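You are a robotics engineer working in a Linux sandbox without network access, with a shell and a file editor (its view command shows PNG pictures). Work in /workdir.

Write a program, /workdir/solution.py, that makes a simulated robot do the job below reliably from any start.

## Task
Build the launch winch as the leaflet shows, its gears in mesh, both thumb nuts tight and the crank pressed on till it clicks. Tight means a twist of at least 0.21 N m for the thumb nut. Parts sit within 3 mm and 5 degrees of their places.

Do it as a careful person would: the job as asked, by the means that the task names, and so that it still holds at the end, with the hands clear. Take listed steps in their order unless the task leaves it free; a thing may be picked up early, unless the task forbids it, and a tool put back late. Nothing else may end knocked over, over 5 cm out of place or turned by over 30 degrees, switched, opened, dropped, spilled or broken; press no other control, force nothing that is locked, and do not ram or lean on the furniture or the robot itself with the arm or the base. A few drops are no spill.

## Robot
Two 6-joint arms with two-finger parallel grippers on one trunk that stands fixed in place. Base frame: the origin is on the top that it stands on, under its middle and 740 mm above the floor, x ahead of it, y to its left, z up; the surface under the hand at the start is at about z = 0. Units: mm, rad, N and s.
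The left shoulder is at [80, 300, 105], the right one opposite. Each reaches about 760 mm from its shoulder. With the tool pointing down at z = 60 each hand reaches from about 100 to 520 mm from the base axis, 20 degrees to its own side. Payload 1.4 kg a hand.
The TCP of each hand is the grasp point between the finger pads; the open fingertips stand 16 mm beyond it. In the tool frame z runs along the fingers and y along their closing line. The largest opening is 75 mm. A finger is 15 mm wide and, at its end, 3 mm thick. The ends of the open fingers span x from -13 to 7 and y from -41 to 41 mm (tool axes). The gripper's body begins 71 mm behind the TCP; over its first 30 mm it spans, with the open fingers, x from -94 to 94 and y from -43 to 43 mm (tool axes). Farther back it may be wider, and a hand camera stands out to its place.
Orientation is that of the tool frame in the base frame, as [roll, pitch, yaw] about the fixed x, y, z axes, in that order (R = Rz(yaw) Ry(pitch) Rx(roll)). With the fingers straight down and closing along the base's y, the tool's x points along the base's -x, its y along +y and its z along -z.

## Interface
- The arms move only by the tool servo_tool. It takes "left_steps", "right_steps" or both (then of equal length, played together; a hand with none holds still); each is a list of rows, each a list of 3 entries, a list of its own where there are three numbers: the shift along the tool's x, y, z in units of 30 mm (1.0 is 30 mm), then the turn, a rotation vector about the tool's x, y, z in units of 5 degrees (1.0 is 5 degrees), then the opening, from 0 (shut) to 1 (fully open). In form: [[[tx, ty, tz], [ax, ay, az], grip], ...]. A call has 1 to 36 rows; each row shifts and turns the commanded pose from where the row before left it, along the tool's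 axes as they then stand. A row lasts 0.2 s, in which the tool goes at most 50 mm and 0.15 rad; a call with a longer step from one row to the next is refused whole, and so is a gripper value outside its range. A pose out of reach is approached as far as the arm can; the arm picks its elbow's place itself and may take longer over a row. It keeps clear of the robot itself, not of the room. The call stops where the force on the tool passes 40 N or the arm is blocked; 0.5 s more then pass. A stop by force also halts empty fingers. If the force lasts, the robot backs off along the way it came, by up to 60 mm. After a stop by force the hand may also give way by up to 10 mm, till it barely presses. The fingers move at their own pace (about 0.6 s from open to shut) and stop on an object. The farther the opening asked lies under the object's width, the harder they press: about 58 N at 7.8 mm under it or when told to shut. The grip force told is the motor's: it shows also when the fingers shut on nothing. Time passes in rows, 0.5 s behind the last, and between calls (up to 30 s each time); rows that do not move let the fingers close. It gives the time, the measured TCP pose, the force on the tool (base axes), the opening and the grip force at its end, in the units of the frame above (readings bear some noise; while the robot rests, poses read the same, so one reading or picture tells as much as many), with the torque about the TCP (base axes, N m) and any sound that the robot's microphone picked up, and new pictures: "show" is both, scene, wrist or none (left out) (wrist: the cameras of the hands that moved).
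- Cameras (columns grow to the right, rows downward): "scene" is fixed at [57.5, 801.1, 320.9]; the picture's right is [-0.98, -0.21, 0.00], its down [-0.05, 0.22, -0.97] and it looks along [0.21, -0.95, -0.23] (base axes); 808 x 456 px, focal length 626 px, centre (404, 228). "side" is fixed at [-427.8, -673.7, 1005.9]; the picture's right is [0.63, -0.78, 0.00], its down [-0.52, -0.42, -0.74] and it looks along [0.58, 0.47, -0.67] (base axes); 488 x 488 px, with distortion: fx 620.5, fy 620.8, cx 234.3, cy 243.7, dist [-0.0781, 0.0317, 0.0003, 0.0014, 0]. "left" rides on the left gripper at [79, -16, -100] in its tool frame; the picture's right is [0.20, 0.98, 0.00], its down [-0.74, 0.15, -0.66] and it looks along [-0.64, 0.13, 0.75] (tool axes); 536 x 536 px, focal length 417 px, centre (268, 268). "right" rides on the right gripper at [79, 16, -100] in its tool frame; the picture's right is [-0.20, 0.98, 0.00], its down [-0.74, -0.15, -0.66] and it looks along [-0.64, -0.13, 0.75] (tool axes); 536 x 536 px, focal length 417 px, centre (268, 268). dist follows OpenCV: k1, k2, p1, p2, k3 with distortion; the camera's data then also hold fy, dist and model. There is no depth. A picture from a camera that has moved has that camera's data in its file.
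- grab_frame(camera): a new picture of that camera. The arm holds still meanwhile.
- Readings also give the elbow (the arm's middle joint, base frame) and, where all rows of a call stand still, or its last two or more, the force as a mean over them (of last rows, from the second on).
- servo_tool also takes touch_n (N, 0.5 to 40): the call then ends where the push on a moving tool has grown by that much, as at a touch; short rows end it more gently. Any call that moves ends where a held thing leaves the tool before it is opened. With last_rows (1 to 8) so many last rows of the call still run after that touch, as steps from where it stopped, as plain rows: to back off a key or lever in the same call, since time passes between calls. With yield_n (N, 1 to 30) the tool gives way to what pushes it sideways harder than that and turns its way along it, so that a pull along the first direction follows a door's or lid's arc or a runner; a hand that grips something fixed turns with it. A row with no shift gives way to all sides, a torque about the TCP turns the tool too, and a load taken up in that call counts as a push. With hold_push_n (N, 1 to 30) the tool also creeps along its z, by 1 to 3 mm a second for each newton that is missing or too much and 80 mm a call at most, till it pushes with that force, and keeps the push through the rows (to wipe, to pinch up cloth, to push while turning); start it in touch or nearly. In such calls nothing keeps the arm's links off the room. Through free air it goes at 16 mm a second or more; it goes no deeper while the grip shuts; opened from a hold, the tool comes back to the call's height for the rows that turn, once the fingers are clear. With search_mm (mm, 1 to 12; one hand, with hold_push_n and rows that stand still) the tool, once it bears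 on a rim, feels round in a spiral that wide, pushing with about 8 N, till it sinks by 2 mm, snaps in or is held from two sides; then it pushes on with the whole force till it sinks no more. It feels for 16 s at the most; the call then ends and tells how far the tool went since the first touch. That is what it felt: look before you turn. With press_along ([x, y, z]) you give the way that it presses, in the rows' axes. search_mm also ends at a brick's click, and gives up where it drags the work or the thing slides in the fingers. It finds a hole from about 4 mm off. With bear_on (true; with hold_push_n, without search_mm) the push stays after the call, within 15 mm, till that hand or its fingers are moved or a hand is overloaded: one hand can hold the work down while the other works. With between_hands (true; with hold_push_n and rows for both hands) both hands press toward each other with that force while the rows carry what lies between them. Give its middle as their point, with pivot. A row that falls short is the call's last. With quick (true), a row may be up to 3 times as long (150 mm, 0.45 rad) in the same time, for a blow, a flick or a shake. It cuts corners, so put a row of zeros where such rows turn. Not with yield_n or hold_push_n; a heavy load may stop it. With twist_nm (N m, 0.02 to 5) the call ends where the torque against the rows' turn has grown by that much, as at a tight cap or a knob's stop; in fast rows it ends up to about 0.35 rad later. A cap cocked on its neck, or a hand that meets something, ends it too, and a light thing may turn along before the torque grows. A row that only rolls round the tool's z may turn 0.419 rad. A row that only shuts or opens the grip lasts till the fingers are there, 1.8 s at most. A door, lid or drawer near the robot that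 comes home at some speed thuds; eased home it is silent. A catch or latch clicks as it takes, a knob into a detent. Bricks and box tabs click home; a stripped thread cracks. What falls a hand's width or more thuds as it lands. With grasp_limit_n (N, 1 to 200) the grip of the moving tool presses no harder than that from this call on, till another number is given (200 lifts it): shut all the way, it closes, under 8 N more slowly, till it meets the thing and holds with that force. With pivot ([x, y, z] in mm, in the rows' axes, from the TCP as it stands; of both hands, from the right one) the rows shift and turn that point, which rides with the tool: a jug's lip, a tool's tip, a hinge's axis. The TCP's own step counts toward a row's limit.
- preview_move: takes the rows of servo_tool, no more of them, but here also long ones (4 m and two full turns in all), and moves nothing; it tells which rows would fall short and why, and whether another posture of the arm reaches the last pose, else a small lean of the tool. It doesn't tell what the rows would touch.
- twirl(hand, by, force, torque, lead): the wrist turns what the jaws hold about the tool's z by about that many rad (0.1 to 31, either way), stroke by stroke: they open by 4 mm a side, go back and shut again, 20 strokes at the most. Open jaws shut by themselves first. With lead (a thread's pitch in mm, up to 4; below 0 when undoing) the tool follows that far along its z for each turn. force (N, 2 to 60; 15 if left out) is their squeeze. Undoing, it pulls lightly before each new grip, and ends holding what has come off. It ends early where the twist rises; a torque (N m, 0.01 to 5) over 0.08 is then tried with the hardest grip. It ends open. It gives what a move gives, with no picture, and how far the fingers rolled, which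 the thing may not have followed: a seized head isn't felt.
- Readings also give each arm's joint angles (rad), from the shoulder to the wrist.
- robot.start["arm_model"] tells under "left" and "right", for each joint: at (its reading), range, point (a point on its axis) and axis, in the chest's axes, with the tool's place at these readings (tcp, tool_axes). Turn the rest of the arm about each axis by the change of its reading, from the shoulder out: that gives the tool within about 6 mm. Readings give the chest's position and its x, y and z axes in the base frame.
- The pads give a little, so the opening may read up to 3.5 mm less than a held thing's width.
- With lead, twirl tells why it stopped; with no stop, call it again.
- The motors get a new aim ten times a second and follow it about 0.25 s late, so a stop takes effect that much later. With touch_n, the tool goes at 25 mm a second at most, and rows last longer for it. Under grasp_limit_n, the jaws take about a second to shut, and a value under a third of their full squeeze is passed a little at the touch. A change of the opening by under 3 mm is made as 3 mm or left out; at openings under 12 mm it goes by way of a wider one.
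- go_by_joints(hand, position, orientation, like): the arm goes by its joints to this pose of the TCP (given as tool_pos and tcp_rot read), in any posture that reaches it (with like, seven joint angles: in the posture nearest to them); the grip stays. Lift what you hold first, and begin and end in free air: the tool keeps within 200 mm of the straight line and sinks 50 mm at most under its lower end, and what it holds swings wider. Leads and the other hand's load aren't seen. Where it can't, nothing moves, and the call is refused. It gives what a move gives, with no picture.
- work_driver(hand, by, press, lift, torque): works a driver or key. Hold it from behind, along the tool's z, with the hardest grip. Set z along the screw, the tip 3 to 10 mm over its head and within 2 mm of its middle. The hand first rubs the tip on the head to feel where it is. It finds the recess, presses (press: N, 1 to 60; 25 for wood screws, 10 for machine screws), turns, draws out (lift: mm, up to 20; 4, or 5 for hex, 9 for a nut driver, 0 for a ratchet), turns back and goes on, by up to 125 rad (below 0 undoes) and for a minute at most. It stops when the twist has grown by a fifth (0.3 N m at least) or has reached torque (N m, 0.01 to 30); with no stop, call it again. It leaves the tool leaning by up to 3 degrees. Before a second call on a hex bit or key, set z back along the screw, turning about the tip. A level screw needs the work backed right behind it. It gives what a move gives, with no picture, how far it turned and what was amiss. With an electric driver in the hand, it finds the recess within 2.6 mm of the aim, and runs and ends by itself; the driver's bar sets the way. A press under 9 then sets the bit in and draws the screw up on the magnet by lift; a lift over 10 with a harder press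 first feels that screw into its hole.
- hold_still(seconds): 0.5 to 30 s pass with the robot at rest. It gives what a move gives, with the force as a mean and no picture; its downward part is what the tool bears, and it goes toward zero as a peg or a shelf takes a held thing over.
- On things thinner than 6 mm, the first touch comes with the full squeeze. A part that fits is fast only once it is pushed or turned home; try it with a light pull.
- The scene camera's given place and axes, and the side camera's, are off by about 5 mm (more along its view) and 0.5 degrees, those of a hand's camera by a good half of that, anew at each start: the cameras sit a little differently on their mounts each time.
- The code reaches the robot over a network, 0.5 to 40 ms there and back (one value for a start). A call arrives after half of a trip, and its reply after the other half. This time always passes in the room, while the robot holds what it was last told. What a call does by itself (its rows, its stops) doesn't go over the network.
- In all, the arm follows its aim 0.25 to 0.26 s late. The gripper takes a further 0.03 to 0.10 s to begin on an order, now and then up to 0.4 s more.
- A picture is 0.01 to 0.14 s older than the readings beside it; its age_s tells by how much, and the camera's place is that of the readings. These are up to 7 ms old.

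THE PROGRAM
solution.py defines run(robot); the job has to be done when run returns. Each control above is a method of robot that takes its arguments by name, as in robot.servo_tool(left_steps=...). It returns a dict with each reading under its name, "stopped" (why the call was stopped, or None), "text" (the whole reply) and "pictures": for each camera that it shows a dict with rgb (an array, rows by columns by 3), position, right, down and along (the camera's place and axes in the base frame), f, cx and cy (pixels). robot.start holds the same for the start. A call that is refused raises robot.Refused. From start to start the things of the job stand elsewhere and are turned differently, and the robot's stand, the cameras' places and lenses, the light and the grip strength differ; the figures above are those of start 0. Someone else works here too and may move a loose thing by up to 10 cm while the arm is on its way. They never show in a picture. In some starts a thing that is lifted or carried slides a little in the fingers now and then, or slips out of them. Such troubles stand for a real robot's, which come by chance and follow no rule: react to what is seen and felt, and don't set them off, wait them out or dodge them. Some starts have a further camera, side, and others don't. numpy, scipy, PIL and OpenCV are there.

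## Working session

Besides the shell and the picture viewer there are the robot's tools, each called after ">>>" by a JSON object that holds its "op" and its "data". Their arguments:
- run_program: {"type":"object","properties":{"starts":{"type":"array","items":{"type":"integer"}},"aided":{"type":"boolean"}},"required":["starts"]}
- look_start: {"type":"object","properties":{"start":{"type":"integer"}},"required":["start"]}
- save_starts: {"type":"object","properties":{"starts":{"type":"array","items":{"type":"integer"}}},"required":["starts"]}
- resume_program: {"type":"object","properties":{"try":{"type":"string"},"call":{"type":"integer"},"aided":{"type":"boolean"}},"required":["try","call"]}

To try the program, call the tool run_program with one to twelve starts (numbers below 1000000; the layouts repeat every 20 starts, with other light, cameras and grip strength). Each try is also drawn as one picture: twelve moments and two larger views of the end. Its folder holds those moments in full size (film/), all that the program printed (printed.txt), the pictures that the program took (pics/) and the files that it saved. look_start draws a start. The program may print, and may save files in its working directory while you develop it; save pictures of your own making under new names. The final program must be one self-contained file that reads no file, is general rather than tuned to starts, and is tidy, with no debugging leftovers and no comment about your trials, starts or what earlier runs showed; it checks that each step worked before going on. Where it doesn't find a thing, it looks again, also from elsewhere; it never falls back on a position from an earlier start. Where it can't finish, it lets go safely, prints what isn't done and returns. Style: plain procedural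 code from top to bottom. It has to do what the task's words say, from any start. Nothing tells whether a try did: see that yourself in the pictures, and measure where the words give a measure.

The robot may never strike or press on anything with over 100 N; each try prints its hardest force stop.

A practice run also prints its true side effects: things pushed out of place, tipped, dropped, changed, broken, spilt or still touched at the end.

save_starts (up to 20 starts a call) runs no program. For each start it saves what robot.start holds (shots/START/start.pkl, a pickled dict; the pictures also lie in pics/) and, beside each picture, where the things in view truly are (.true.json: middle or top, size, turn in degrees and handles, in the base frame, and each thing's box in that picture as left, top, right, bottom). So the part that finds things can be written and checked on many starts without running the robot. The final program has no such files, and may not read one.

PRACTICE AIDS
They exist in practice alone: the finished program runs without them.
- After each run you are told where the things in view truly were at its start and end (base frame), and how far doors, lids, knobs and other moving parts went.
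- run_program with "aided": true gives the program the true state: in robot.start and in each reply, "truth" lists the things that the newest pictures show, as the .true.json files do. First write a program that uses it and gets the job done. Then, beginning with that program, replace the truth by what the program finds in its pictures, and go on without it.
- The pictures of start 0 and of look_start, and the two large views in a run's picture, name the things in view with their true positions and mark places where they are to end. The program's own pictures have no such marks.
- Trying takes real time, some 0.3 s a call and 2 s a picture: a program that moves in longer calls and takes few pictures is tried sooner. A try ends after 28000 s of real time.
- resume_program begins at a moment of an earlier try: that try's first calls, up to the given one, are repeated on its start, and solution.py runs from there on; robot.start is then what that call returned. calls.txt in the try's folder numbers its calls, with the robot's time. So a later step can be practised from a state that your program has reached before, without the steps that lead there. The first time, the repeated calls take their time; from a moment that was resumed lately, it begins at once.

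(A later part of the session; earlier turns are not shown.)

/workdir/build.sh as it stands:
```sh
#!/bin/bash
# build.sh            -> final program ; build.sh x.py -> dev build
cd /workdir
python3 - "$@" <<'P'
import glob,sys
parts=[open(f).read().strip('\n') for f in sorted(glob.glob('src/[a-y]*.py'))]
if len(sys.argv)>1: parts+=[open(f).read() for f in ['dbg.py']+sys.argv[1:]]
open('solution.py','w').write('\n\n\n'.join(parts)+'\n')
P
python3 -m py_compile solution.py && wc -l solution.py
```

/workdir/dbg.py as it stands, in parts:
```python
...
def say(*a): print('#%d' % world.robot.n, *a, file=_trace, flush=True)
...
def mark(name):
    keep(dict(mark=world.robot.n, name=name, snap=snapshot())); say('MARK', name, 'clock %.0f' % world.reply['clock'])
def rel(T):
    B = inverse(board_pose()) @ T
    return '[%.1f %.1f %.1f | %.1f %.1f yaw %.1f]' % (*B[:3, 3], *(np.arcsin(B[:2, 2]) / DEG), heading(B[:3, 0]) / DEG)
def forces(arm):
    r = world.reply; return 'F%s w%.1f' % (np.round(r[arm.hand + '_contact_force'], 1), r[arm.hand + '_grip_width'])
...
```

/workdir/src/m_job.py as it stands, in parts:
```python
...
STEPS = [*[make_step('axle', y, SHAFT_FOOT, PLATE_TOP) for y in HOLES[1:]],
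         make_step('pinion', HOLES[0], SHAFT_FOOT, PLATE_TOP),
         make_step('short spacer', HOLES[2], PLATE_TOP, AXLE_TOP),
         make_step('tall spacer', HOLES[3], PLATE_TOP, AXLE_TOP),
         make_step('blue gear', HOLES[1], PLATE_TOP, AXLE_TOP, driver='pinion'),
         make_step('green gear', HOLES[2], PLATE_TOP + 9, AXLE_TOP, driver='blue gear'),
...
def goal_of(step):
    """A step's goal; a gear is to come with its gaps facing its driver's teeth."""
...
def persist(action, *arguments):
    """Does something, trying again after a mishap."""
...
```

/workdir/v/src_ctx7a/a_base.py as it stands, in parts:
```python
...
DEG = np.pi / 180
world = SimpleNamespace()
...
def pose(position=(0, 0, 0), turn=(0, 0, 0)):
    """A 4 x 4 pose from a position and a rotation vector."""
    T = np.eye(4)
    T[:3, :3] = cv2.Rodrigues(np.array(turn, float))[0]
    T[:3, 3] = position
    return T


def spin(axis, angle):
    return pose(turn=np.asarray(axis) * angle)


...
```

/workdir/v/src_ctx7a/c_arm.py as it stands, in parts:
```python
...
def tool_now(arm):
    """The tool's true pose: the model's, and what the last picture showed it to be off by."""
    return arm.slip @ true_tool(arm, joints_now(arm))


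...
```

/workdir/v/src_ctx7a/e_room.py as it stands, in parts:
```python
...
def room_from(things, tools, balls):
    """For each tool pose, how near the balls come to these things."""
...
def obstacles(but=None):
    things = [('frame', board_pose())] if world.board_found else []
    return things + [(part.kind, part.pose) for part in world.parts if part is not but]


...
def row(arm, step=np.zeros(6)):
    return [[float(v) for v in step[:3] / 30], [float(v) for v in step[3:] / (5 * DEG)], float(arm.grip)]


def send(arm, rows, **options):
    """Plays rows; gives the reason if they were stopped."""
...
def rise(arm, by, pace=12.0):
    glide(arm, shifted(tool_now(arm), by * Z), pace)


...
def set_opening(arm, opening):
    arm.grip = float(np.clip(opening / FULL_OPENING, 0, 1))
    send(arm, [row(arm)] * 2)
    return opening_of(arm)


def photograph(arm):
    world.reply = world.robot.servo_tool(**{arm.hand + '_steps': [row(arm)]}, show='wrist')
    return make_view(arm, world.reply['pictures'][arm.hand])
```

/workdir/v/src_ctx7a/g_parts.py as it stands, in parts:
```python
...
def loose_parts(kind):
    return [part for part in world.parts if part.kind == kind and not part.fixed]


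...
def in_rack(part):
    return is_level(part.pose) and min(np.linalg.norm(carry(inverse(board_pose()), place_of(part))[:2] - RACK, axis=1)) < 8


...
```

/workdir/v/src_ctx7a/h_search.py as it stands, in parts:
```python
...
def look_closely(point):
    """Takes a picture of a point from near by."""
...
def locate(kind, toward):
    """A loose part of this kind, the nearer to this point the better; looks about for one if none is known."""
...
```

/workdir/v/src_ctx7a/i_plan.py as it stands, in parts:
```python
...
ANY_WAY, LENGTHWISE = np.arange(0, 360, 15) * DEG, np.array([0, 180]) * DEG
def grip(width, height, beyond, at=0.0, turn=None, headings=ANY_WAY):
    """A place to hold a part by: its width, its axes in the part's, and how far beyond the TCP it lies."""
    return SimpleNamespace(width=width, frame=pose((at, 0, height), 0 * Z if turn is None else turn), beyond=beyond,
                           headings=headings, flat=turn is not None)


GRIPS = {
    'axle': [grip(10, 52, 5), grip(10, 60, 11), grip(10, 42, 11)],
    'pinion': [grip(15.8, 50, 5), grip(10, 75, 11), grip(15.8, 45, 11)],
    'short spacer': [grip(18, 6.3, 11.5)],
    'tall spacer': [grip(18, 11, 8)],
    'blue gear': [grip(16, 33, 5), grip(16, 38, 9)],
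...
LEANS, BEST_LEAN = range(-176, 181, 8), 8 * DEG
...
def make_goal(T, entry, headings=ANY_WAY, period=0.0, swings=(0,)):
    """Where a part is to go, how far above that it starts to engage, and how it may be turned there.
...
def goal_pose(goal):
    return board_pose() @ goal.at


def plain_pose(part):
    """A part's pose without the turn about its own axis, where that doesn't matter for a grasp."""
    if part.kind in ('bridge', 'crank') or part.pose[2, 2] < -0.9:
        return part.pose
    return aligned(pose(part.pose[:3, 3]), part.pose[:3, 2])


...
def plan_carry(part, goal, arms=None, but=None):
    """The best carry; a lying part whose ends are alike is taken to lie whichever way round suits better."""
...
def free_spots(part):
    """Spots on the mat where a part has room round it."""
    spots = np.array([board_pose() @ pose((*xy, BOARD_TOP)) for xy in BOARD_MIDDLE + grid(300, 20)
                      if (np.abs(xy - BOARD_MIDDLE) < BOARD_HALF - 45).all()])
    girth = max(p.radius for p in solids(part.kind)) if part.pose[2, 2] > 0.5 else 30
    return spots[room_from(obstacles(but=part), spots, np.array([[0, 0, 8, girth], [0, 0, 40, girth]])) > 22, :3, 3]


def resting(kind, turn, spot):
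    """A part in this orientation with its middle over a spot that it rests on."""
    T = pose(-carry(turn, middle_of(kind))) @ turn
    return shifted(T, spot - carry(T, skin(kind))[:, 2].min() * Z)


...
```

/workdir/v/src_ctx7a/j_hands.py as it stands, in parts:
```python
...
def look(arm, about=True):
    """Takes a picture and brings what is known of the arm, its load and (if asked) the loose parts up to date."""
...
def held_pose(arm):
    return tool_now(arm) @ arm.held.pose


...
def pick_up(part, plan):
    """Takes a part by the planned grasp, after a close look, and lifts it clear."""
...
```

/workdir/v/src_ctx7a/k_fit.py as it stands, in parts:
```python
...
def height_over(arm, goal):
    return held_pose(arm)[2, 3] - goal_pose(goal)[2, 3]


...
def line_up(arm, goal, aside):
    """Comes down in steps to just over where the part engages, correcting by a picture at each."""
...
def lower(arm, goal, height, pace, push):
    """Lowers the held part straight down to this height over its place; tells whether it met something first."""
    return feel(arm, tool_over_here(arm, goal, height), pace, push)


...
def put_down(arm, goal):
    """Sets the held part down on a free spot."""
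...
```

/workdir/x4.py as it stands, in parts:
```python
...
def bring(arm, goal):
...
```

```bash
cd /workdir; export OMP_NUM_THREADS=1; ./tr 019_start50 440 464 | head -24; python3 vw.py 019_start41 120,122,147,149,151,154
```

```text
#440 feel 4 8 err [-0.83 1.42 -0.25] 0.4deg [-0.8 58.8 34.4 | -0.0 -0.4 yaw 45.9] F[0.8 -0.6 -0.1] w14.4
#441 look l pic 184 reg held 0.94 [-0.5 58.5 33.8 | -0.1 -0.4 yaw 46.0]
#442 feel 4 8 err [0.24 0.39 1.06] 0.3deg [0.2 58.0 32.2 | -0.1 -0.3 yaw 46.0] F[0.9 -0.9 0.5] w14.4
#443 look l pic 185 reg held 0.93 [-0.0 57.7 32.4 | -0.2 -0.3 yaw 46.0]
#444 feel 1.5 6 err [0.7 -0.58 0.71] 0.1deg [0.6 57.0 20.3 | -0.1 -0.2 yaw 46.1] F[0. -0.3 0.7] w14.4
#445 look l pic 186 reg held 0.92 [0.2 57.1 19.8 | -0.0 -0.3 yaw 45.6]
#446 feel 1.5 7 TOUCH err [-0.17 0.29 3.28] 0.3deg [0.1 57.1 12.9 | -0.2 0.0 yaw 45.7] F[-0.6 0.4 3.2] w14.4
#447 look l pic 187 reg held 0.93 [0.2 57.0 12.6 | -0.2 -0.0 yaw 45.5]
#448 glide err [0.1 -0.1 -1.2] 0.0deg [0.3 56.9 12.9 | -0.2 -0.0 yaw 45.5] F[-0.7 1.5 -2.1] w14.4
#449 opening 22.8 F[-1.4 2. 0.3] w22.4
#450 glide err [0.59 -0.71 -1.88] 0.2deg F[0.1 -1.3 -0.7] w22.4
#451 look l pic 188 reg tool [1.8 55.1 93.5 | 7.8 -2.6 yaw 160.0]
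#451 check pinion True 0.95 [-0.1 57.0 13.2 | 0.1 0.1 yaw 45.2]
#451 === STEP short spacer -23.0
#451 plan short spacer [-62.6 -211.8 8.5 | -0.0 0.0 yaw -0.5] right cost 3.5 lean 8
#452 follow l [0.4 550.4 184.8 | 7.7 9.1 yaw -130.2] miss 4.0 F[0.5 0.6 0.5] w22.4
#453 follow r [-64.0 -211.0 66.2 | 6.9 -4.0 yaw 149.8] miss 1.5 F[0.5 -0.1 1.8] w47.9
#454 look r pic 189 reg tool [-65.6 -209.8 66.2 | 6.5 -3.8 yaw 150.2]
#454 plan short spacer [-62.9 -210.5 7.9 | 0.0 0.0 yaw -2.8] right cost 2.8 lean 8
#455 glide err [-0.54 -0.44 0.1 ] 0.1deg F[0.8 -0.4 0.9] w31.9
#456 feel 4 9 err [0.04 0.01 0.52] 0.1deg F[0.9 -1.2 0.5] w31.9
#457 feel 4 9 err [-0.24 0.11 -0.85] 0.1deg F[0.8 -0.1 0.6] w31.9
#458 feel 4 9 err [0.52 -0.26 0.56] 0.2deg F[0.7 -0.5 1. ] w31.9
#459 opening 0 F[1.1 0.2 0.5] w16.7
120 True [('short spacer', np.float64(0.96), '[-47.6 -200.7 8.5 | -0.0 -0.0 yaw -1.7]'), ('tall spacer', np.float64(0.96), '[-16.9 -273.3 8.3 | 0.0 -0.0 yaw -0.9]'), ('blue gear', np.float64(0.92), '[79.7 -297.5 8.0 | 0.0 0.1 yaw 39.6]')]
122 True [('drum', np.float64(0.9), '[94.1 -170.3 7.5 | -0.1 0.1 yaw -1.1]'), ('nut', np.float64(0.68), '[-19.0 168.4 8.6 | -0.0 0.0 yaw -0.3]'), ('short spacer', np.float64(0.96), '[-47.6 -200.7 8.5 | -0.0 -0.0 yaw -1.7]')]
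147 True [('crank', np.float64(0.94), '[165.9 124.3 21.1 | 59.1 30.8 yaw 121.3]'), ('green gear', np.float64(0.93), '[33.8 293.8 8.2 | 0.1 -0.1 yaw 20.9]'), ('axle', np.float64(0.67), '[-46.5 127.7 13.8 | 12.8 77.2 yaw -102.7]')]
149 True [('nut', np.float64(0.79), '[-18.3 169.5 10.6 | -0.1 -0.8 yaw 1.4]'), ('axle', np.float64(0.75), '[-48.1 127.3 14.3 | 13.2 76.8 yaw -97.7]')]
151 True [('crank', np.float64(0.94), '[165.9 124.3 21.1 | 59.1 30.8 yaw 121.3]'), ('nut', np.float64(0.79), '[-18.3 169.5 10.6 | -0.1 -0.8 yaw 1.4]'), ('green gear', np.float64(0.79), '[34.2 294.2 7.9 | -0.0 -0.1 yaw 20.7]'), ('axle', np.float64(0.65), '[-32.3 124.9 24.1 | 89.3 0.6 yaw 0.3]')]
154 True [('nut', np.float64(0.9), '[-19.0 169.1 8.3 | -0.0 -0.0 yaw 0.8]'), ('short spacer', np.float64(0.63), '[231.6 253.2 3.5 | 24.0 -1.4 yaw 26.2]')]
```

View /workdir/v/a.png

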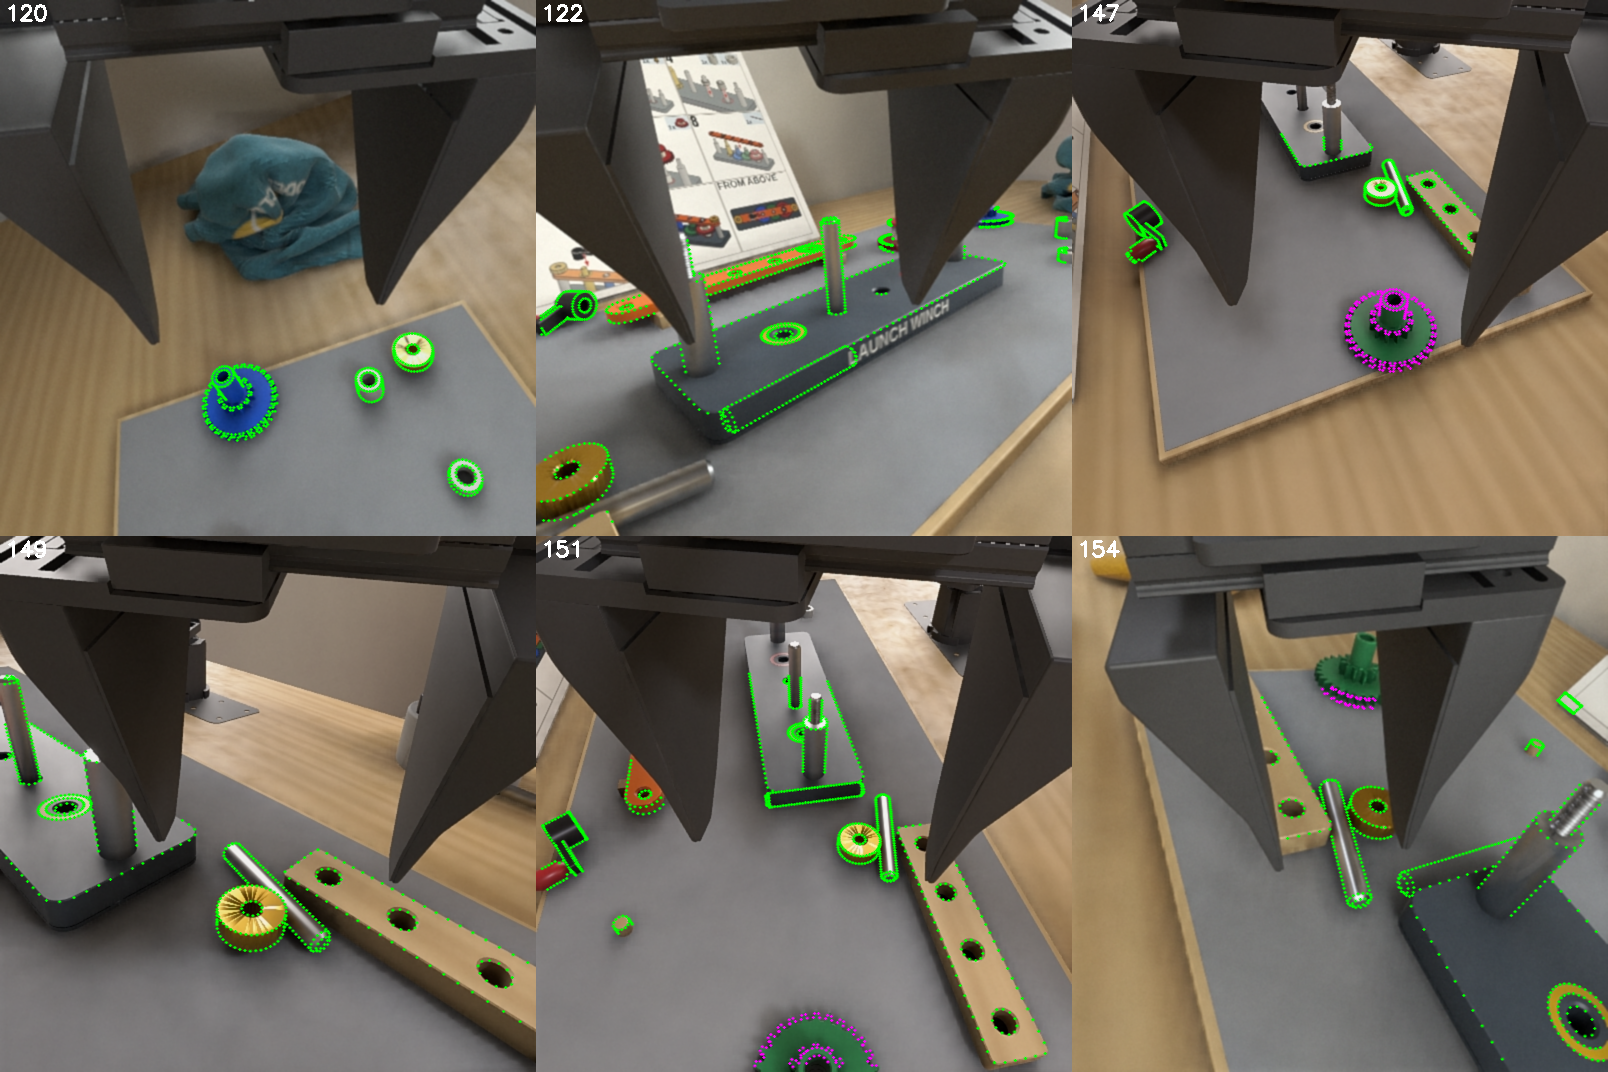

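```bash
cd /workdir; export OMP_NUM_THREADS=1; ./tr 019_start50 459 464 | head -14; grep -n "MARK recovered" runs/019_start50/trace.txt | tail -3;  ./tr 019_start50 351 424 | grep -v "follow\|glide\|feel\|opening" | cut -c1-110 | head -50
```

```text
#459 opening 0 F[1.1 0.2 0.5] w16.7
#460 look r pic 190 reg held 0.96 [-62.6 -211.2 7.5 | 0.2 0.1 yaw -3.6]
#461 glide err [1.91 0.02 -1.22] 0.4deg [-60.5 -211.1 24.3 | -0.2 0.1 yaw -3.5] F[-0.2 0.1 -0.8] w16.7
#462 glide err [0.33 0.63 -0.15] 0.2deg [-60.2 -210.5 46.2 | -0.3 -0.0 yaw -3.3] F[0.2 -0.2 -1.6] w16.7
#463 HEARD heard: thud
#463 DROP short spacer [-3.0 -106.1 123.8 | 1.1 1.8 yaw 82.1] row 13 of 22
#463 ! follow the arm was stopped: DROP
#463 ! bring the arm was stopped: DROP
#463 ! set_in the arm was stopped: DROP
#463 ! do_step the arm was stopped: DROP
#464 opening 7.0 F[-0.4 0.5 -0.4] w6.1
#464 ! set_in the place is out of reach
#464 ! do_step the place is out of reach
#464 ! set_in the place is out of reach
575:#464 MARK recovered clock 1681
578:#464 MARK recovered clock 1681
581:#464 MARK recovered clock 1681
#351 look r pic 148 reg tool [63.6 146.9 142.5 | 10.4 17.4 yaw -83.7]
#351 plan axle [56.4 156.3 14.0 | -79.2 10.8 yaw 168.4] left cost 26.3 lean 26
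#351 plan axle [56.4 156.3 14.0 | -79.2 10.8 yaw 168.4] left cost 4.7 lean 6
#351 plan axle [56.4 156.3 14.0 | -79.2 10.8 yaw 168.4] left cost 5.1 lean 10
#351 plan axle [56.4 156.3 14.0 | -79.2 10.8 yaw 168.4] right cost 6.3 lean -2
#351 plan axle [56.4 156.3 14.0 | -79.2 10.8 yaw 168.4] right cost 6.0 lean 10
#351 relay ('left', '29.0', '[147.2 248.5 13.5 | -70.3 19.7 yaw 68.2]')
#354 look l pic 149 reg tool [-12.5 165.6 64.4 | 24.8 -0.5 yaw 166.1]
#354 plan axle [56.1 158.3 14.1 | -79.4 10.6 yaw 163.0] left cost 25.6 lean 26
#362 look l pic 150 reg held 0.86 [56.0 158.2 13.3 | -79.0 11.0 yaw 174.2]
#366 look l pic 151 reg held 0.86 [2.6 -57.1 46.6 | 1.2 -0.6 yaw 1.1]
#368 look l pic 152 reg held 0.83 [-1.7 -64.7 43.8 | 0.5 -0.3 yaw 0.2]
#370 look l pic 153 reg held 0.90 [-0.2 -64.6 34.6 | -0.1 0.6 yaw 0.3]
#372 look l pic 154 reg held 0.90 [0.8 -61.0 29.6 | -0.3 0.0 yaw 0.6]
#374 look l pic 155 reg held 0.94 [-0.4 -65.2 31.9 | -0.0 0.5 yaw 0.4]
#376 look l pic 156 reg held 0.91 [0.9 -62.6 29.6 | -0.4 0.2 yaw 0.7]
#378 look l pic 157 reg held 0.94 [0.9 -61.4 29.0 | -0.3 -0.5 yaw 0.6]
#380 look l pic 158 reg held 0.94 [0.8 -61.4 29.2 | -0.3 -0.4 yaw 0.6]
#382 look l pic 159 reg held 0.94 [-0.3 -65.5 31.8 | 0.1 0.1 yaw 0.3]
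#384 look l pic 160 reg held 0.86 [1.0 -62.8 25.7 | -1.4 -0.1 yaw 0.5]
#386 look l pic 161 reg held 0.89 [-0.4 -62.3 26.0 | -0.0 -0.3 yaw 0.4]
#388 look l pic 162 reg held 0.91 [-1.6 -65.3 32.3 | 0.8 -0.1 yaw 0.2]
#390 look l pic 163 reg held 0.90 [-0.5 -60.5 27.9 | 0.5 -0.3 yaw 0.5]
#392 look l pic 164 reg held 0.93 [-0.1 -62.6 29.1 | 0.4 0.0 yaw 0.5]
#394 look l pic 165 reg held 0.87 [0.8 -63.4 26.6 | 0.1 0.1 yaw 0.5]
#396 look l pic 166 reg held 0.91 [0.5 -61.7 30.5 | -0.1 -0.1 yaw 0.7]
#398 look l pic 167 reg held 0.89 [1.1 -63.4 31.4 | -0.3 0.3 yaw 0.6]
#400 look l pic 168 reg held 0.88 [2.2 -63.3 28.2 | -0.2 0.4 yaw 0.6]
#402 look l pic 169 reg held 0.92 [2.1 -62.8 31.4 | -0.5 0.2 yaw 0.7]
#404 look l pic 170 reg held 0.94 [0.2 -65.2 34.1 | 0.2 0.1 yaw 0.4]
#406 look l pic 171 reg held 0.94 [1.5 -58.0 28.4 | -0.1 -0.9 yaw 0.6]
#408 look l pic 172 reg held 0.97 [0.9 -60.4 30.8 | -0.1 -0.4 yaw 0.5]
#410 look l pic 173 reg held 0.90 [-1.7 -65.9 34.7 | 0.1 1.1 yaw 0.7]
#412 look l pic 174 reg held 0.93 [-0.8 -59.9 28.4 | 0.1 -0.0 yaw 0.8]
#414 look l pic 175 reg held 0.94 [-0.8 -61.0 28.9 | 0.0 0.1 yaw 0.9]
#416 look l pic 176 reg held 0.92 [-1.5 -64.4 22.9 | 0.3 0.6 yaw 0.7]
#418 look l pic 177 reg held 0.92 [0.4 -63.6 14.4 | -1.0 0.7 yaw 0.7]
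#422 look l pic 178 reg tool [-16.1 -63.3 100.2 | 65.2 -3.9 yaw -4.9]
#422 check axle False 0.58 [-0.0 -63.0 12.6 | 0.0 -0.0 yaw 0.6]
#424 look l pic 179 reg tool [-8.1 -28.0 106.5 | 7.6 -30.4 yaw 103.8]
#424 check axle True 0.80 [-0.1 -63.0 13.3 | 0.3 0.1 yaw 0.6]
#424 === STEP pinion 57.0
#424 plan pinion [-212.7 212.8 -0.7 | 0.2 0.2 yaw 4.8] left cost 1.7 lean 8
```

```bash
cd /workdir; grep -E "STEP|DROP [a-z]|! do_step|relay" runs/019_start51/trace.txt | cut -c1-130 | head -50
```

```text
#34 === STEP axle 17.0
#61 === STEP axle -23.0
#95 === STEP axle -63.0
#125 === STEP pinion 57.0
#156 === STEP short spacer -23.0
#184 === STEP tall spacer -63.0
#195 DROP tall spacer [-4.2 -171.0 121.6 | 0.4 -0.1 yaw 0.2] row 4 of 12
#195   ! do_step the arm was stopped: DROP
#237   ! do_step the tall spacer has not stayed in its place
#367   ! do_step the tall spacer has not stayed in its place
#486   ! do_step no tall spacer is to be found
#559   ! do_step the place is out of reach
#583   ! do_step the arm was stopped: stopped in row 22 (right hand): the force on the tool passed its limit at 40 N (the readings
#585 relay ('right', '8.5', '[-27.1 -180.1 10.4 | 14.0 0.4 yaw 1.8]') 5.4s
#587   ! do_step the tall spacer is not where it was
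#596 relay ('right', '14.0', '[-33.2 -223.1 18.3 | 68.9 21.0 yaw 132.2]') 13.2s
#601   ! do_step the tall spacer is not where it was
#723   ! do_step no tall spacer is to be found
#733 relay ('right', '12.9', '[126.2 -260.8 18.0 | 84.5 5.3 yaw 108.6]') 12.0s
#735   ! do_step the tall spacer cannot be taken as it lies
#774 relay ('right', '14.1', '[-72.9 -223.9 17.7 | 63.6 26.4 yaw 120.9]') 12.2s
#778   ! do_step the tall spacer is not where it was
#794   ! do_step the arm fell short
```

```bash
cd /workdir; export OMP_NUM_THREADS=1; ./tr 019_start51 196 245 | grep -v "follow\|opening\|! [sd]" | cut -c1-120 | head -60; python3 vw.py 019_start51 201,218,228,232,235,237 2>&1 | cut -c1-200
```

```text
#198 look r pic 73 reg tool [-21.0 -115.8 210.8 | 11.6 10.2 yaw 117.7]
#198 plan tall spacer [-17.2 -213.4 8.5 | -0.0 -0.0 yaw 1.2] right cost 3.0 lean 8
#200 look r pic 74 reg tool [-20.9 -212.9 69.2 | 5.6 -5.1 yaw 135.8]
#200 plan tall spacer [-17.3 -213.5 7.8 | 0.0 -0.1 yaw 1.3] right cost 2.3 lean 8
#201 glide err [-0.52 -0.82 -0.1 ] 0.3deg F[-0.5 -0.8 0.6] w32.1
#202 feel 4 9 err [1.32 -0.47 -0.06] 0.2deg F[0.2 0.2 -0.3] w32.1
#203 feel 4 9 err [0.73 -0.12 0.4 ] 0.3deg F[0.6 -0.2 0.7] w32.1
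#204 feel 4 9 err [0.58 0.43 -0.66] 0.3deg F[0.5 -0.3 0.7] w32.1
#206 look r pic 75 NOREG held 0.72 [-19.2 -212.4 4.9 | 4.3 -3.6 yaw 1.6]
#207 glide err [1.18 0.08 -1.62] 0.1deg [-18.0 -212.2 21.3 | 4.3 -3.7 yaw 1.6] F[0.7 -0.3 -0.7] w15.6
#208 glide err [0.07 0.03 -0.2 ] 0.1deg [-17.8 -212.1 43.1 | 4.3 -3.7 yaw 1.7] F[0.1 0.1 -1.3] w15.6
#210 look r pic 76 reg held 0.71 [-2.2 -63.6 110.5 | -0.2 -0.3 yaw 44.4]
#211 feel 4 8 err [-0.55 0.2 -0.1 ] 0.3deg [-0.5 -62.7 96.5 | -0.1 -0.3 yaw 44.5] F[0. -0.4 0.4] w15.6
#212 look r pic 77 reg held 0.72 [-0.6 -62.4 96.6 | -0.2 -0.3 yaw 44.6]
#213 feel 4 8 err [0.78 0.11 0.42] 0.4deg [0.9 -63.0 91.0 | -0.2 0.4 yaw 44.6] F[0.8 -0.2 1.7] w15.6
#214 look r pic 78 reg held 0.70 [1.0 -63.3 90.6 | 0.1 0.4 yaw 44.6]
#215 feel 4 8 err [0.56 -1.3 -1.9 ] 0.4deg [0.8 -64.5 85.2 | 0.2 0.4 yaw 44.4] F[-0.1 0.8 0.8] w15.6
#216 look r pic 79 reg held 0.68 [0.7 -64.1 85.0 | 0.1 0.5 yaw 44.5]
#217 feel 4 8 err [0.52 -0.6 -0.92] 0.4deg [0.7 -64.0 85.2 | 0.1 0.5 yaw 44.5] F[0.1 0.5 -0.8] w15.6
#218 look r pic 80 reg held 0.69 [0.6 -64.1 85.1 | -0.0 0.5 yaw 44.4]
#219 feel 4 8 err [0.38 0.19 0.49] 0.3deg [0.6 -63.1 86.1 | -0.3 0.1 yaw 44.6] F[1.7 1. 0.2] w15.6
#220 look r pic 81 reg held 0.68 [1.1 -63.7 86.0 | -0.3 0.1 yaw 44.9]
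#221 feel 4 8 err [0.38 -0.87 -0.05] 0.2deg [0.7 -64.0 85.1 | -0.2 0.1 yaw 44.8] F[0.7 1.1 0.5] w15.6
#222 look r pic 82 reg held 0.70 [0.5 -63.6 85.1 | -0.2 0.0 yaw 44.8]
#223 feel 1.5 6 err [-0.41 0.06 0.19] 0.1deg [0.1 -63.5 75.8 | -0.2 -0.1 yaw 44.7] F[1.5 0.9 0.6] w15.6
#224 look r pic 83 reg held 0.67 [0.4 -63.7 76.0 | -0.3 -0.1 yaw 44.5]
#225 feel 4 12 err [0.38 0.32 2.6 ] 0.5deg [0.9 -63.3 40.2 | -0.7 -0.3 yaw 44.6] F[0.5 -0.1 2.9] w15.6
#226 feel 1.5 7 err [0.63 0.16 0.79] 0.2deg [1.5 -63.1 24.4 | -0.6 -0.2 yaw 44.6] F[1.2 0.4 5.9] w15.6
#227 look r pic 84 reg held 0.60 [1.6 -63.1 23.9 | -0.5 -0.3 yaw 44.6]
#228 glide err [-0.19 0.5 -1.21] 0.2deg [1.4 -62.6 24.2 | -0.5 -0.4 yaw 44.7] F[-0.6 -1.9 3.4] w15.6
#230 glide err [0.65 1.13 -3.33] 0.2deg F[0.6 0.3 -0.2] w25.8
#231 look r pic 85 reg tool [1.3 -62.2 80.2 | 13.5 0.3 yaw -179.6]
#231 check tall spacer False 0.58 [0.0 -63.0 26.6 | 0.0 0.0 yaw 44.7]
#233 look r pic 86 NOREG tool [-43.5 -53.7 122.9 | 3.9 -1.3 yaw 167.3]
#233 check tall spacer False 0.58 [0.0 -63.0 26.6 | 0.0 0.0 yaw 44.7]
#235 look r pic 87 NOREG tool [-8.4 -40.0 96.5 | 1.0 -3.5 yaw 106.5]
#235 check tall spacer False 0.58 [0.0 -63.0 26.6 | 0.0 0.0 yaw 44.7]
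#237 look r pic 88 NOREG tool [-8.0 -38.3 93.3 | 1.1 -3.6 yaw 106.7]
#237 check tall spacer False 0.58 [0.0 -63.0 26.6 | 0.0 0.0 yaw 44.7]
#241 look r pic 89 NOREG tool [-56.6 -2.4 147.8 | 0.4 -0.2 yaw 136.0]
#243 look r pic 90 NOREG tool [146.7 -103.9 76.7 | 1.3 -3.0 yaw 121.9]
#245 look r pic 91 NOREG tool [-55.4 -1.7 142.1 | 0.4 -0.6 yaw 171.8]
206 held 0.72 [-19.2 -212.4 4.9 | 4.3 -3.6 yaw 1.6]
218 held 0.69 [0.6 -64.1 85.1 | -0.0 0.5 yaw 44.4]
231 True [('bridge', np.float64(0.92), '[121.0 0.9 16.8 | 0.9 -0.2 yaw -0.2]'), ('drum', np.float64(0.77), '[72.3 -198.1 7.6 | 0.1 -0.0 yaw -0.9]')]
233 False [('bridge', np.float64(0.92), '[121.0 0.9 16.8 | 0.9 -0.2 yaw -0.2]'), ('nut', np.float64(0.96), '[70.2 60.2 8.2 | 0.0 -0.0 yaw 0.6]'), ('blue gear', np.float64(0.72), '[53.3 -326.8 6.3 | 0.
235 False [('drum', np.float64(0.66), '[72.3 -197.3 6.0 | 0.1 0.0 yaw -0.4]')]
237 False [('drum', np.float64(0.66), '[72.3 -197.3 6.0 | 0.1 0.0 yaw -0.4]')]
```

View /workdir/v/a.png

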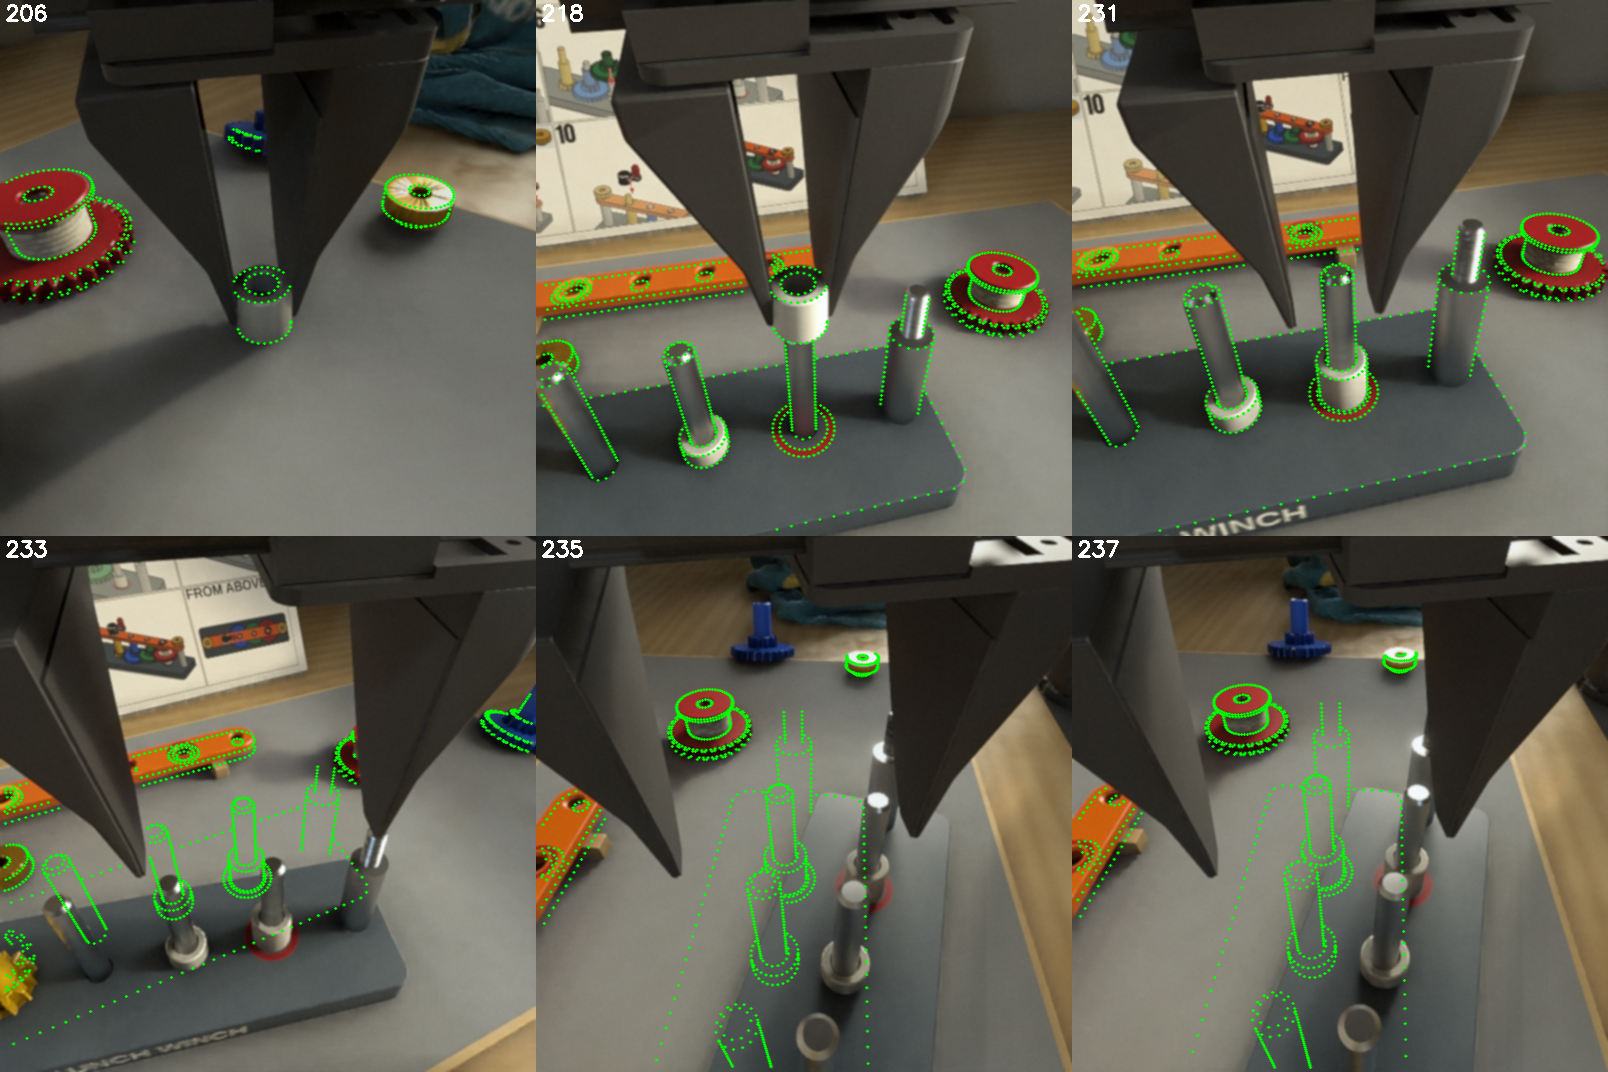

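```bash
cd /workdir
cat > x8.py <<'E'
def truth(name):
    t = [x for x in world.reply.get('truth', []) if name in x.get('name', '')]
    return [{k: v for k, v in x.items() if k not in ('box', 'size')} for x in t]
def job():
    global LEANS
    persist(get_bearings); persist(survey); mark('survey')
    goal = goal_of(STEPS[0]); part = locate('axle', goal_pose(goal)[:3, 3])
    spots = sorted(free_spots(part), key=lambda s: abs(np.linalg.norm((s - world.arms['left'].points[0])[:2]) - 290) - 4 * room_from(obstacles(), pose(s)[None], np.array([[0, 0, 8, 45.]]))[0])
    stop = make_goal(resting('axle', spin(Y, 60 * DEG), spots[0]), 0, ANY_WAY[::3], swings=ANY_WAY[::2])
    plan = plan_carry(part, stop); pick_up(part, plan); put_down(plan.arm, stop); mark('laid')
    old = GRIPS['axle'], LEANS
    for at, limits in ((63, (6, 4, 3, 2, 1.5, 1)), (58, (2, 1))):
        for _ in range(6):
            lying = [p for p in loose_parts('axle') if not in_rack(p)]
            if lying: break
            look_closely(spots[0])
        part = lying[0]; say('lying', rel(part.pose))
        GRIPS['axle'], LEANS = [grip(10, at, 9)], [88, -88]
        stop = make_goal(plain_pose(part), 0)
        plan = plan_carry(part, stop); pick_up(part, plan); arm = plan.arm
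        GRIPS['axle'], LEANS = old
        rise(arm, 35); look(arm, about=False); mark('lifted')
        for limit in limits:
            send(arm, [row(arm)] * 8, grasp_limit_n=limit)
            say('limit', limit, forces(arm), world.reply[arm.hand + '_grasp_force'], world.reply['stopped'])
            photograph(arm); say(truth('axle'))
        send(arm, [row(arm)] * 4, grasp_limit_n=200)
        say('firm', forces(arm), world.reply[arm.hand + '_grasp_force']); photograph(arm); say(truth('axle'))
        break
    set_opening(arm, 40); arm.held = None; rise(arm, 30)
    part = [p for p in loose_parts('axle') if in_rack(p)][0]
    plan = plan_carry(part, goal); pick_up(part, plan); arm = plan.arm; bring(arm, goal)
    for a, r in ((0, 2.5), (2, 3.5), (4, 2.5), (1, 1.5)):
        line_up(arm, goal, (r * np.cos(a), r * np.sin(a)))
        lower(arm, goal, goal.entry - 5, 1.5, 6); look(arm, about=False)
        t = world.reply['clock']
        send(arm, [row(arm)] * 2, hold_push_n=8, search_mm=5, press_along=[float(v) for v in -tool_now(arm)[2, :3]])
        say('SEARCH %.1fs' % (world.reply['clock'] - t), rel(held_pose(arm)), forces(arm), world.reply['stopped'], world.reply['text'][:400].replace('\n', ' '))
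        look(arm, about=False)
        rise(arm, goal.entry + 16 - height_over(arm, goal), 4); look(arm, about=False)
E
./build.sh x8.py
```

```text
2577 solution.py
```

>>> {"op": "run_program", "data": {"starts": [0,6], "aided": true}}

```text
start 0: the program ran to its end; ended at 148 s after 57 calls; force stops 0; side effects: none; picture: runs/020_start0/film.png
truly, at the start (base frame, mm): steel axle middle [225.0, 190.0, 44.0], turned -90.0 degrees; steel axle middle [225.0, 154.0, 44.0], turned -90.0 degrees; steel axle middle [225.0, 118.0, 44.0], turned -90.0 degrees; pinion shaft middle [226.0, 253.0, 51.0], turned 113.0 degrees; short spacer middle [279.0, -307.0, 14.0], turned 7.0 degrees; double gear middle [438.0, -292.0, 32.0], turned -101.0 degrees; double gear middle [374.0, 253.0, 27.0], turned 85.0 degrees; drum gear middle [300.0, -240.0, 23.0], turned -80.0 degrees; bridge plate middle [408.0, -60.0, 23.0], turned -90.0 degrees; thumb nut middle [355.0, 77.0, 16.0], turned 159.0 degrees; thumb nut middle [407.0, -364.0, 16.0], turned -155.0 degrees; winch crank middle [430.0, 119.0, 19.0], turned -155.0 degrees; duster middle [281.0, 464.0, 18.0], its own corners [[375.0, 516.0, 5.0], [372.0, 429.0, 10.0], [190.0, 457.0, 1.0], [243.0, 550.0, 1.0]], 25% lying open; winch frame middle [285.0, -60.0, 51.0], turned -90.0 degrees; winch board middle [320.0, -60.0, 11.0], turned -90.0 degrees; teal t-shirt middle [293.0, -561.0, 32.0], its own corners (two of the hem, then the upper outer ends) [[214.0, -565.0, 1.0], [286.0, -557.0, 1.0], [342.0, -659.0, 1.0], [238.0, -484.0, 1.0]], the middle of its top edge [377.0, -583.0, 5.0], 21% lying open
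truly, at the end (base frame, mm): steel axle middle [225.0, 190.0, 44.0], turned -90.0 degrees; steel axle middle [225.0, 154.0, 44.0], turned -90.0 degrees; steel axle middle [291.0, 198.0, 14.0], turned 1.0 degrees; pinion shaft middle [226.0, 253.0, 51.0], turned 113.0 degrees; short spacer middle [279.0, -307.0, 14.0], turned 7.0 degrees; tall spacer middle [236.0, -255.0, 18.0], turned -154.0 degrees; double gear middle [438.0, -292.0, 32.0], turned -101.0 degrees; double gear middle [374.0, 253.0, 27.0], turned 84.0 degrees; drum gear middle [300.0, -240.0, 23.0], turned -80.0 degrees; bridge plate middle [408.0, -60.0, 23.0], turned -90.0 degrees; thumb nut middle [355.0, 77.0, 16.0], turned 159.0 degrees; thumb nut middle [407.0, -364.0, 16.0], turned -155.0 degrees; winch crank middle [430.0, 119.0, 19.0], turned -155.0 degrees; duster middle [281.0, 464.0, 18.0], its own corners [[375.0, 516.0, 5.0], [372.0, 429.0, 10.0], [190.0, 457.0, 1.0], [243.0, 550.0, 1.0]], 25% lying open; winch frame middle [285.0, -60.0, 51.0], turned -90.0 degrees; winch board middle [320.0, -60.0, 11.0], turned -90.0 degrees
ine 2498, in g
    try: r = f(*a, **k)
             ~^^^^^^^^^
  File 
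real 160 cpu 39 MB 231 calls 57 clock 148

start 6: the program ran to its end; ended at 336 s after 146 calls; force stops 0; side effects: wi axle1 is still touched; picture: runs/020_start6/film.png
truly, at the start (base frame, mm): steel axle middle [225.0, 390.0, 44.0], turned -90.0 degrees; steel axle middle [225.0, 354.0, 44.0], turned -90.0 degrees; steel axle middle [225.0, 318.0, 44.0], turned -90.0 degrees; pinion shaft middle [117.0, 484.0, 42.0], turned -140.0 degrees; short spacer middle [215.0, -38.0, 14.0], turned -90.0 degrees; tall spacer middle [228.0, -74.0, 18.0], turned -19.0 degrees; double gear middle [383.0, -144.0, 32.0], turned 28.0 degrees; double gear middle [379.0, 410.0, 27.0], turned 103.0 degrees; drum gear middle [300.0, -40.0, 23.0], turned -80.0 degrees; bridge plate middle [408.0, 140.0, 23.0], turned -90.0 degrees; thumb nut middle [356.0, 169.0, 16.0], turned -66.0 degrees; thumb nut middle [290.0, -187.0, 12.0], turned 11.0 degrees; winch crank middle [434.0, 313.0, 19.0], turned 123.0 degrees; teal t-shirt middle [293.0, -361.0, 32.0], its own corners (two of the hem, then the upper outer ends) [[214.0, -365.0, 1.0], [286.0, -357.0, 1.0], [342.0, -459.0, 1.0], [238.0, -284.0, 1.0]], the middle of its top edge [377.0, -383.0, 5.0], 21% lying open; winch board middle [320.0, 140.0, 11.0], turned -90.0 degrees; winch frame middle [285.0, 140.0, 51.0], turned -90.0 degrees
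truly, at the end (base frame, mm): steel axle middle [279.0, 153.0, 74.0], turned -123.0 degrees; steel axle middle [293.0, 351.0, 14.0], turned 29.0 degrees; steel axle middle [225.0, 318.0, 44.0], turned -90.0 degrees; pinion shaft middle [117.0, 484.0, 42.0], turned -140.0 degrees; short spacer middle [215.0, -38.0, 14.0], turned -90.0 degrees; tall spacer middle [228.0, -74.0, 18.0], turned -19.0 degrees; double gear middle [383.0, -144.0, 32.0], turned 28.0 degrees; double gear middle [379.0, 410.0, 27.0], turned 103.0 degrees; drum gear middle [300.0, -40.0, 23.0], turned -80.0 degrees; bridge plate middle [408.0, 140.0, 23.0], turned -90.0 degrees; thumb nut middle [356.0, 169.0, 16.0], turned -66.0 degrees; thumb nut middle [290.0, -187.0, 12.0], turned 14.0 degrees; winch crank middle [434.0, 313.0, 19.0], turned 123.0 degrees; winch frame middle [285.0, 140.0, 51.0], turned -90.0 degrees; winch board middle [320.0, 140.0, 11.0], turned -90.0 degrees; teal t-shirt middle [293.0, -361.0, 32.0], its own corners (two of the hem, then the upper outer ends) [[214.0, -365.0, 1.0], [286.0, -357.0, 1.0], [342.0, -459.0, 1.0], [238.0, -284.0, 1.0]], the middle of its top edge [377.0, -383.0, 5.0], 21% lying open
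real 501 cpu 46 MB 230 calls 146 clock 336
```

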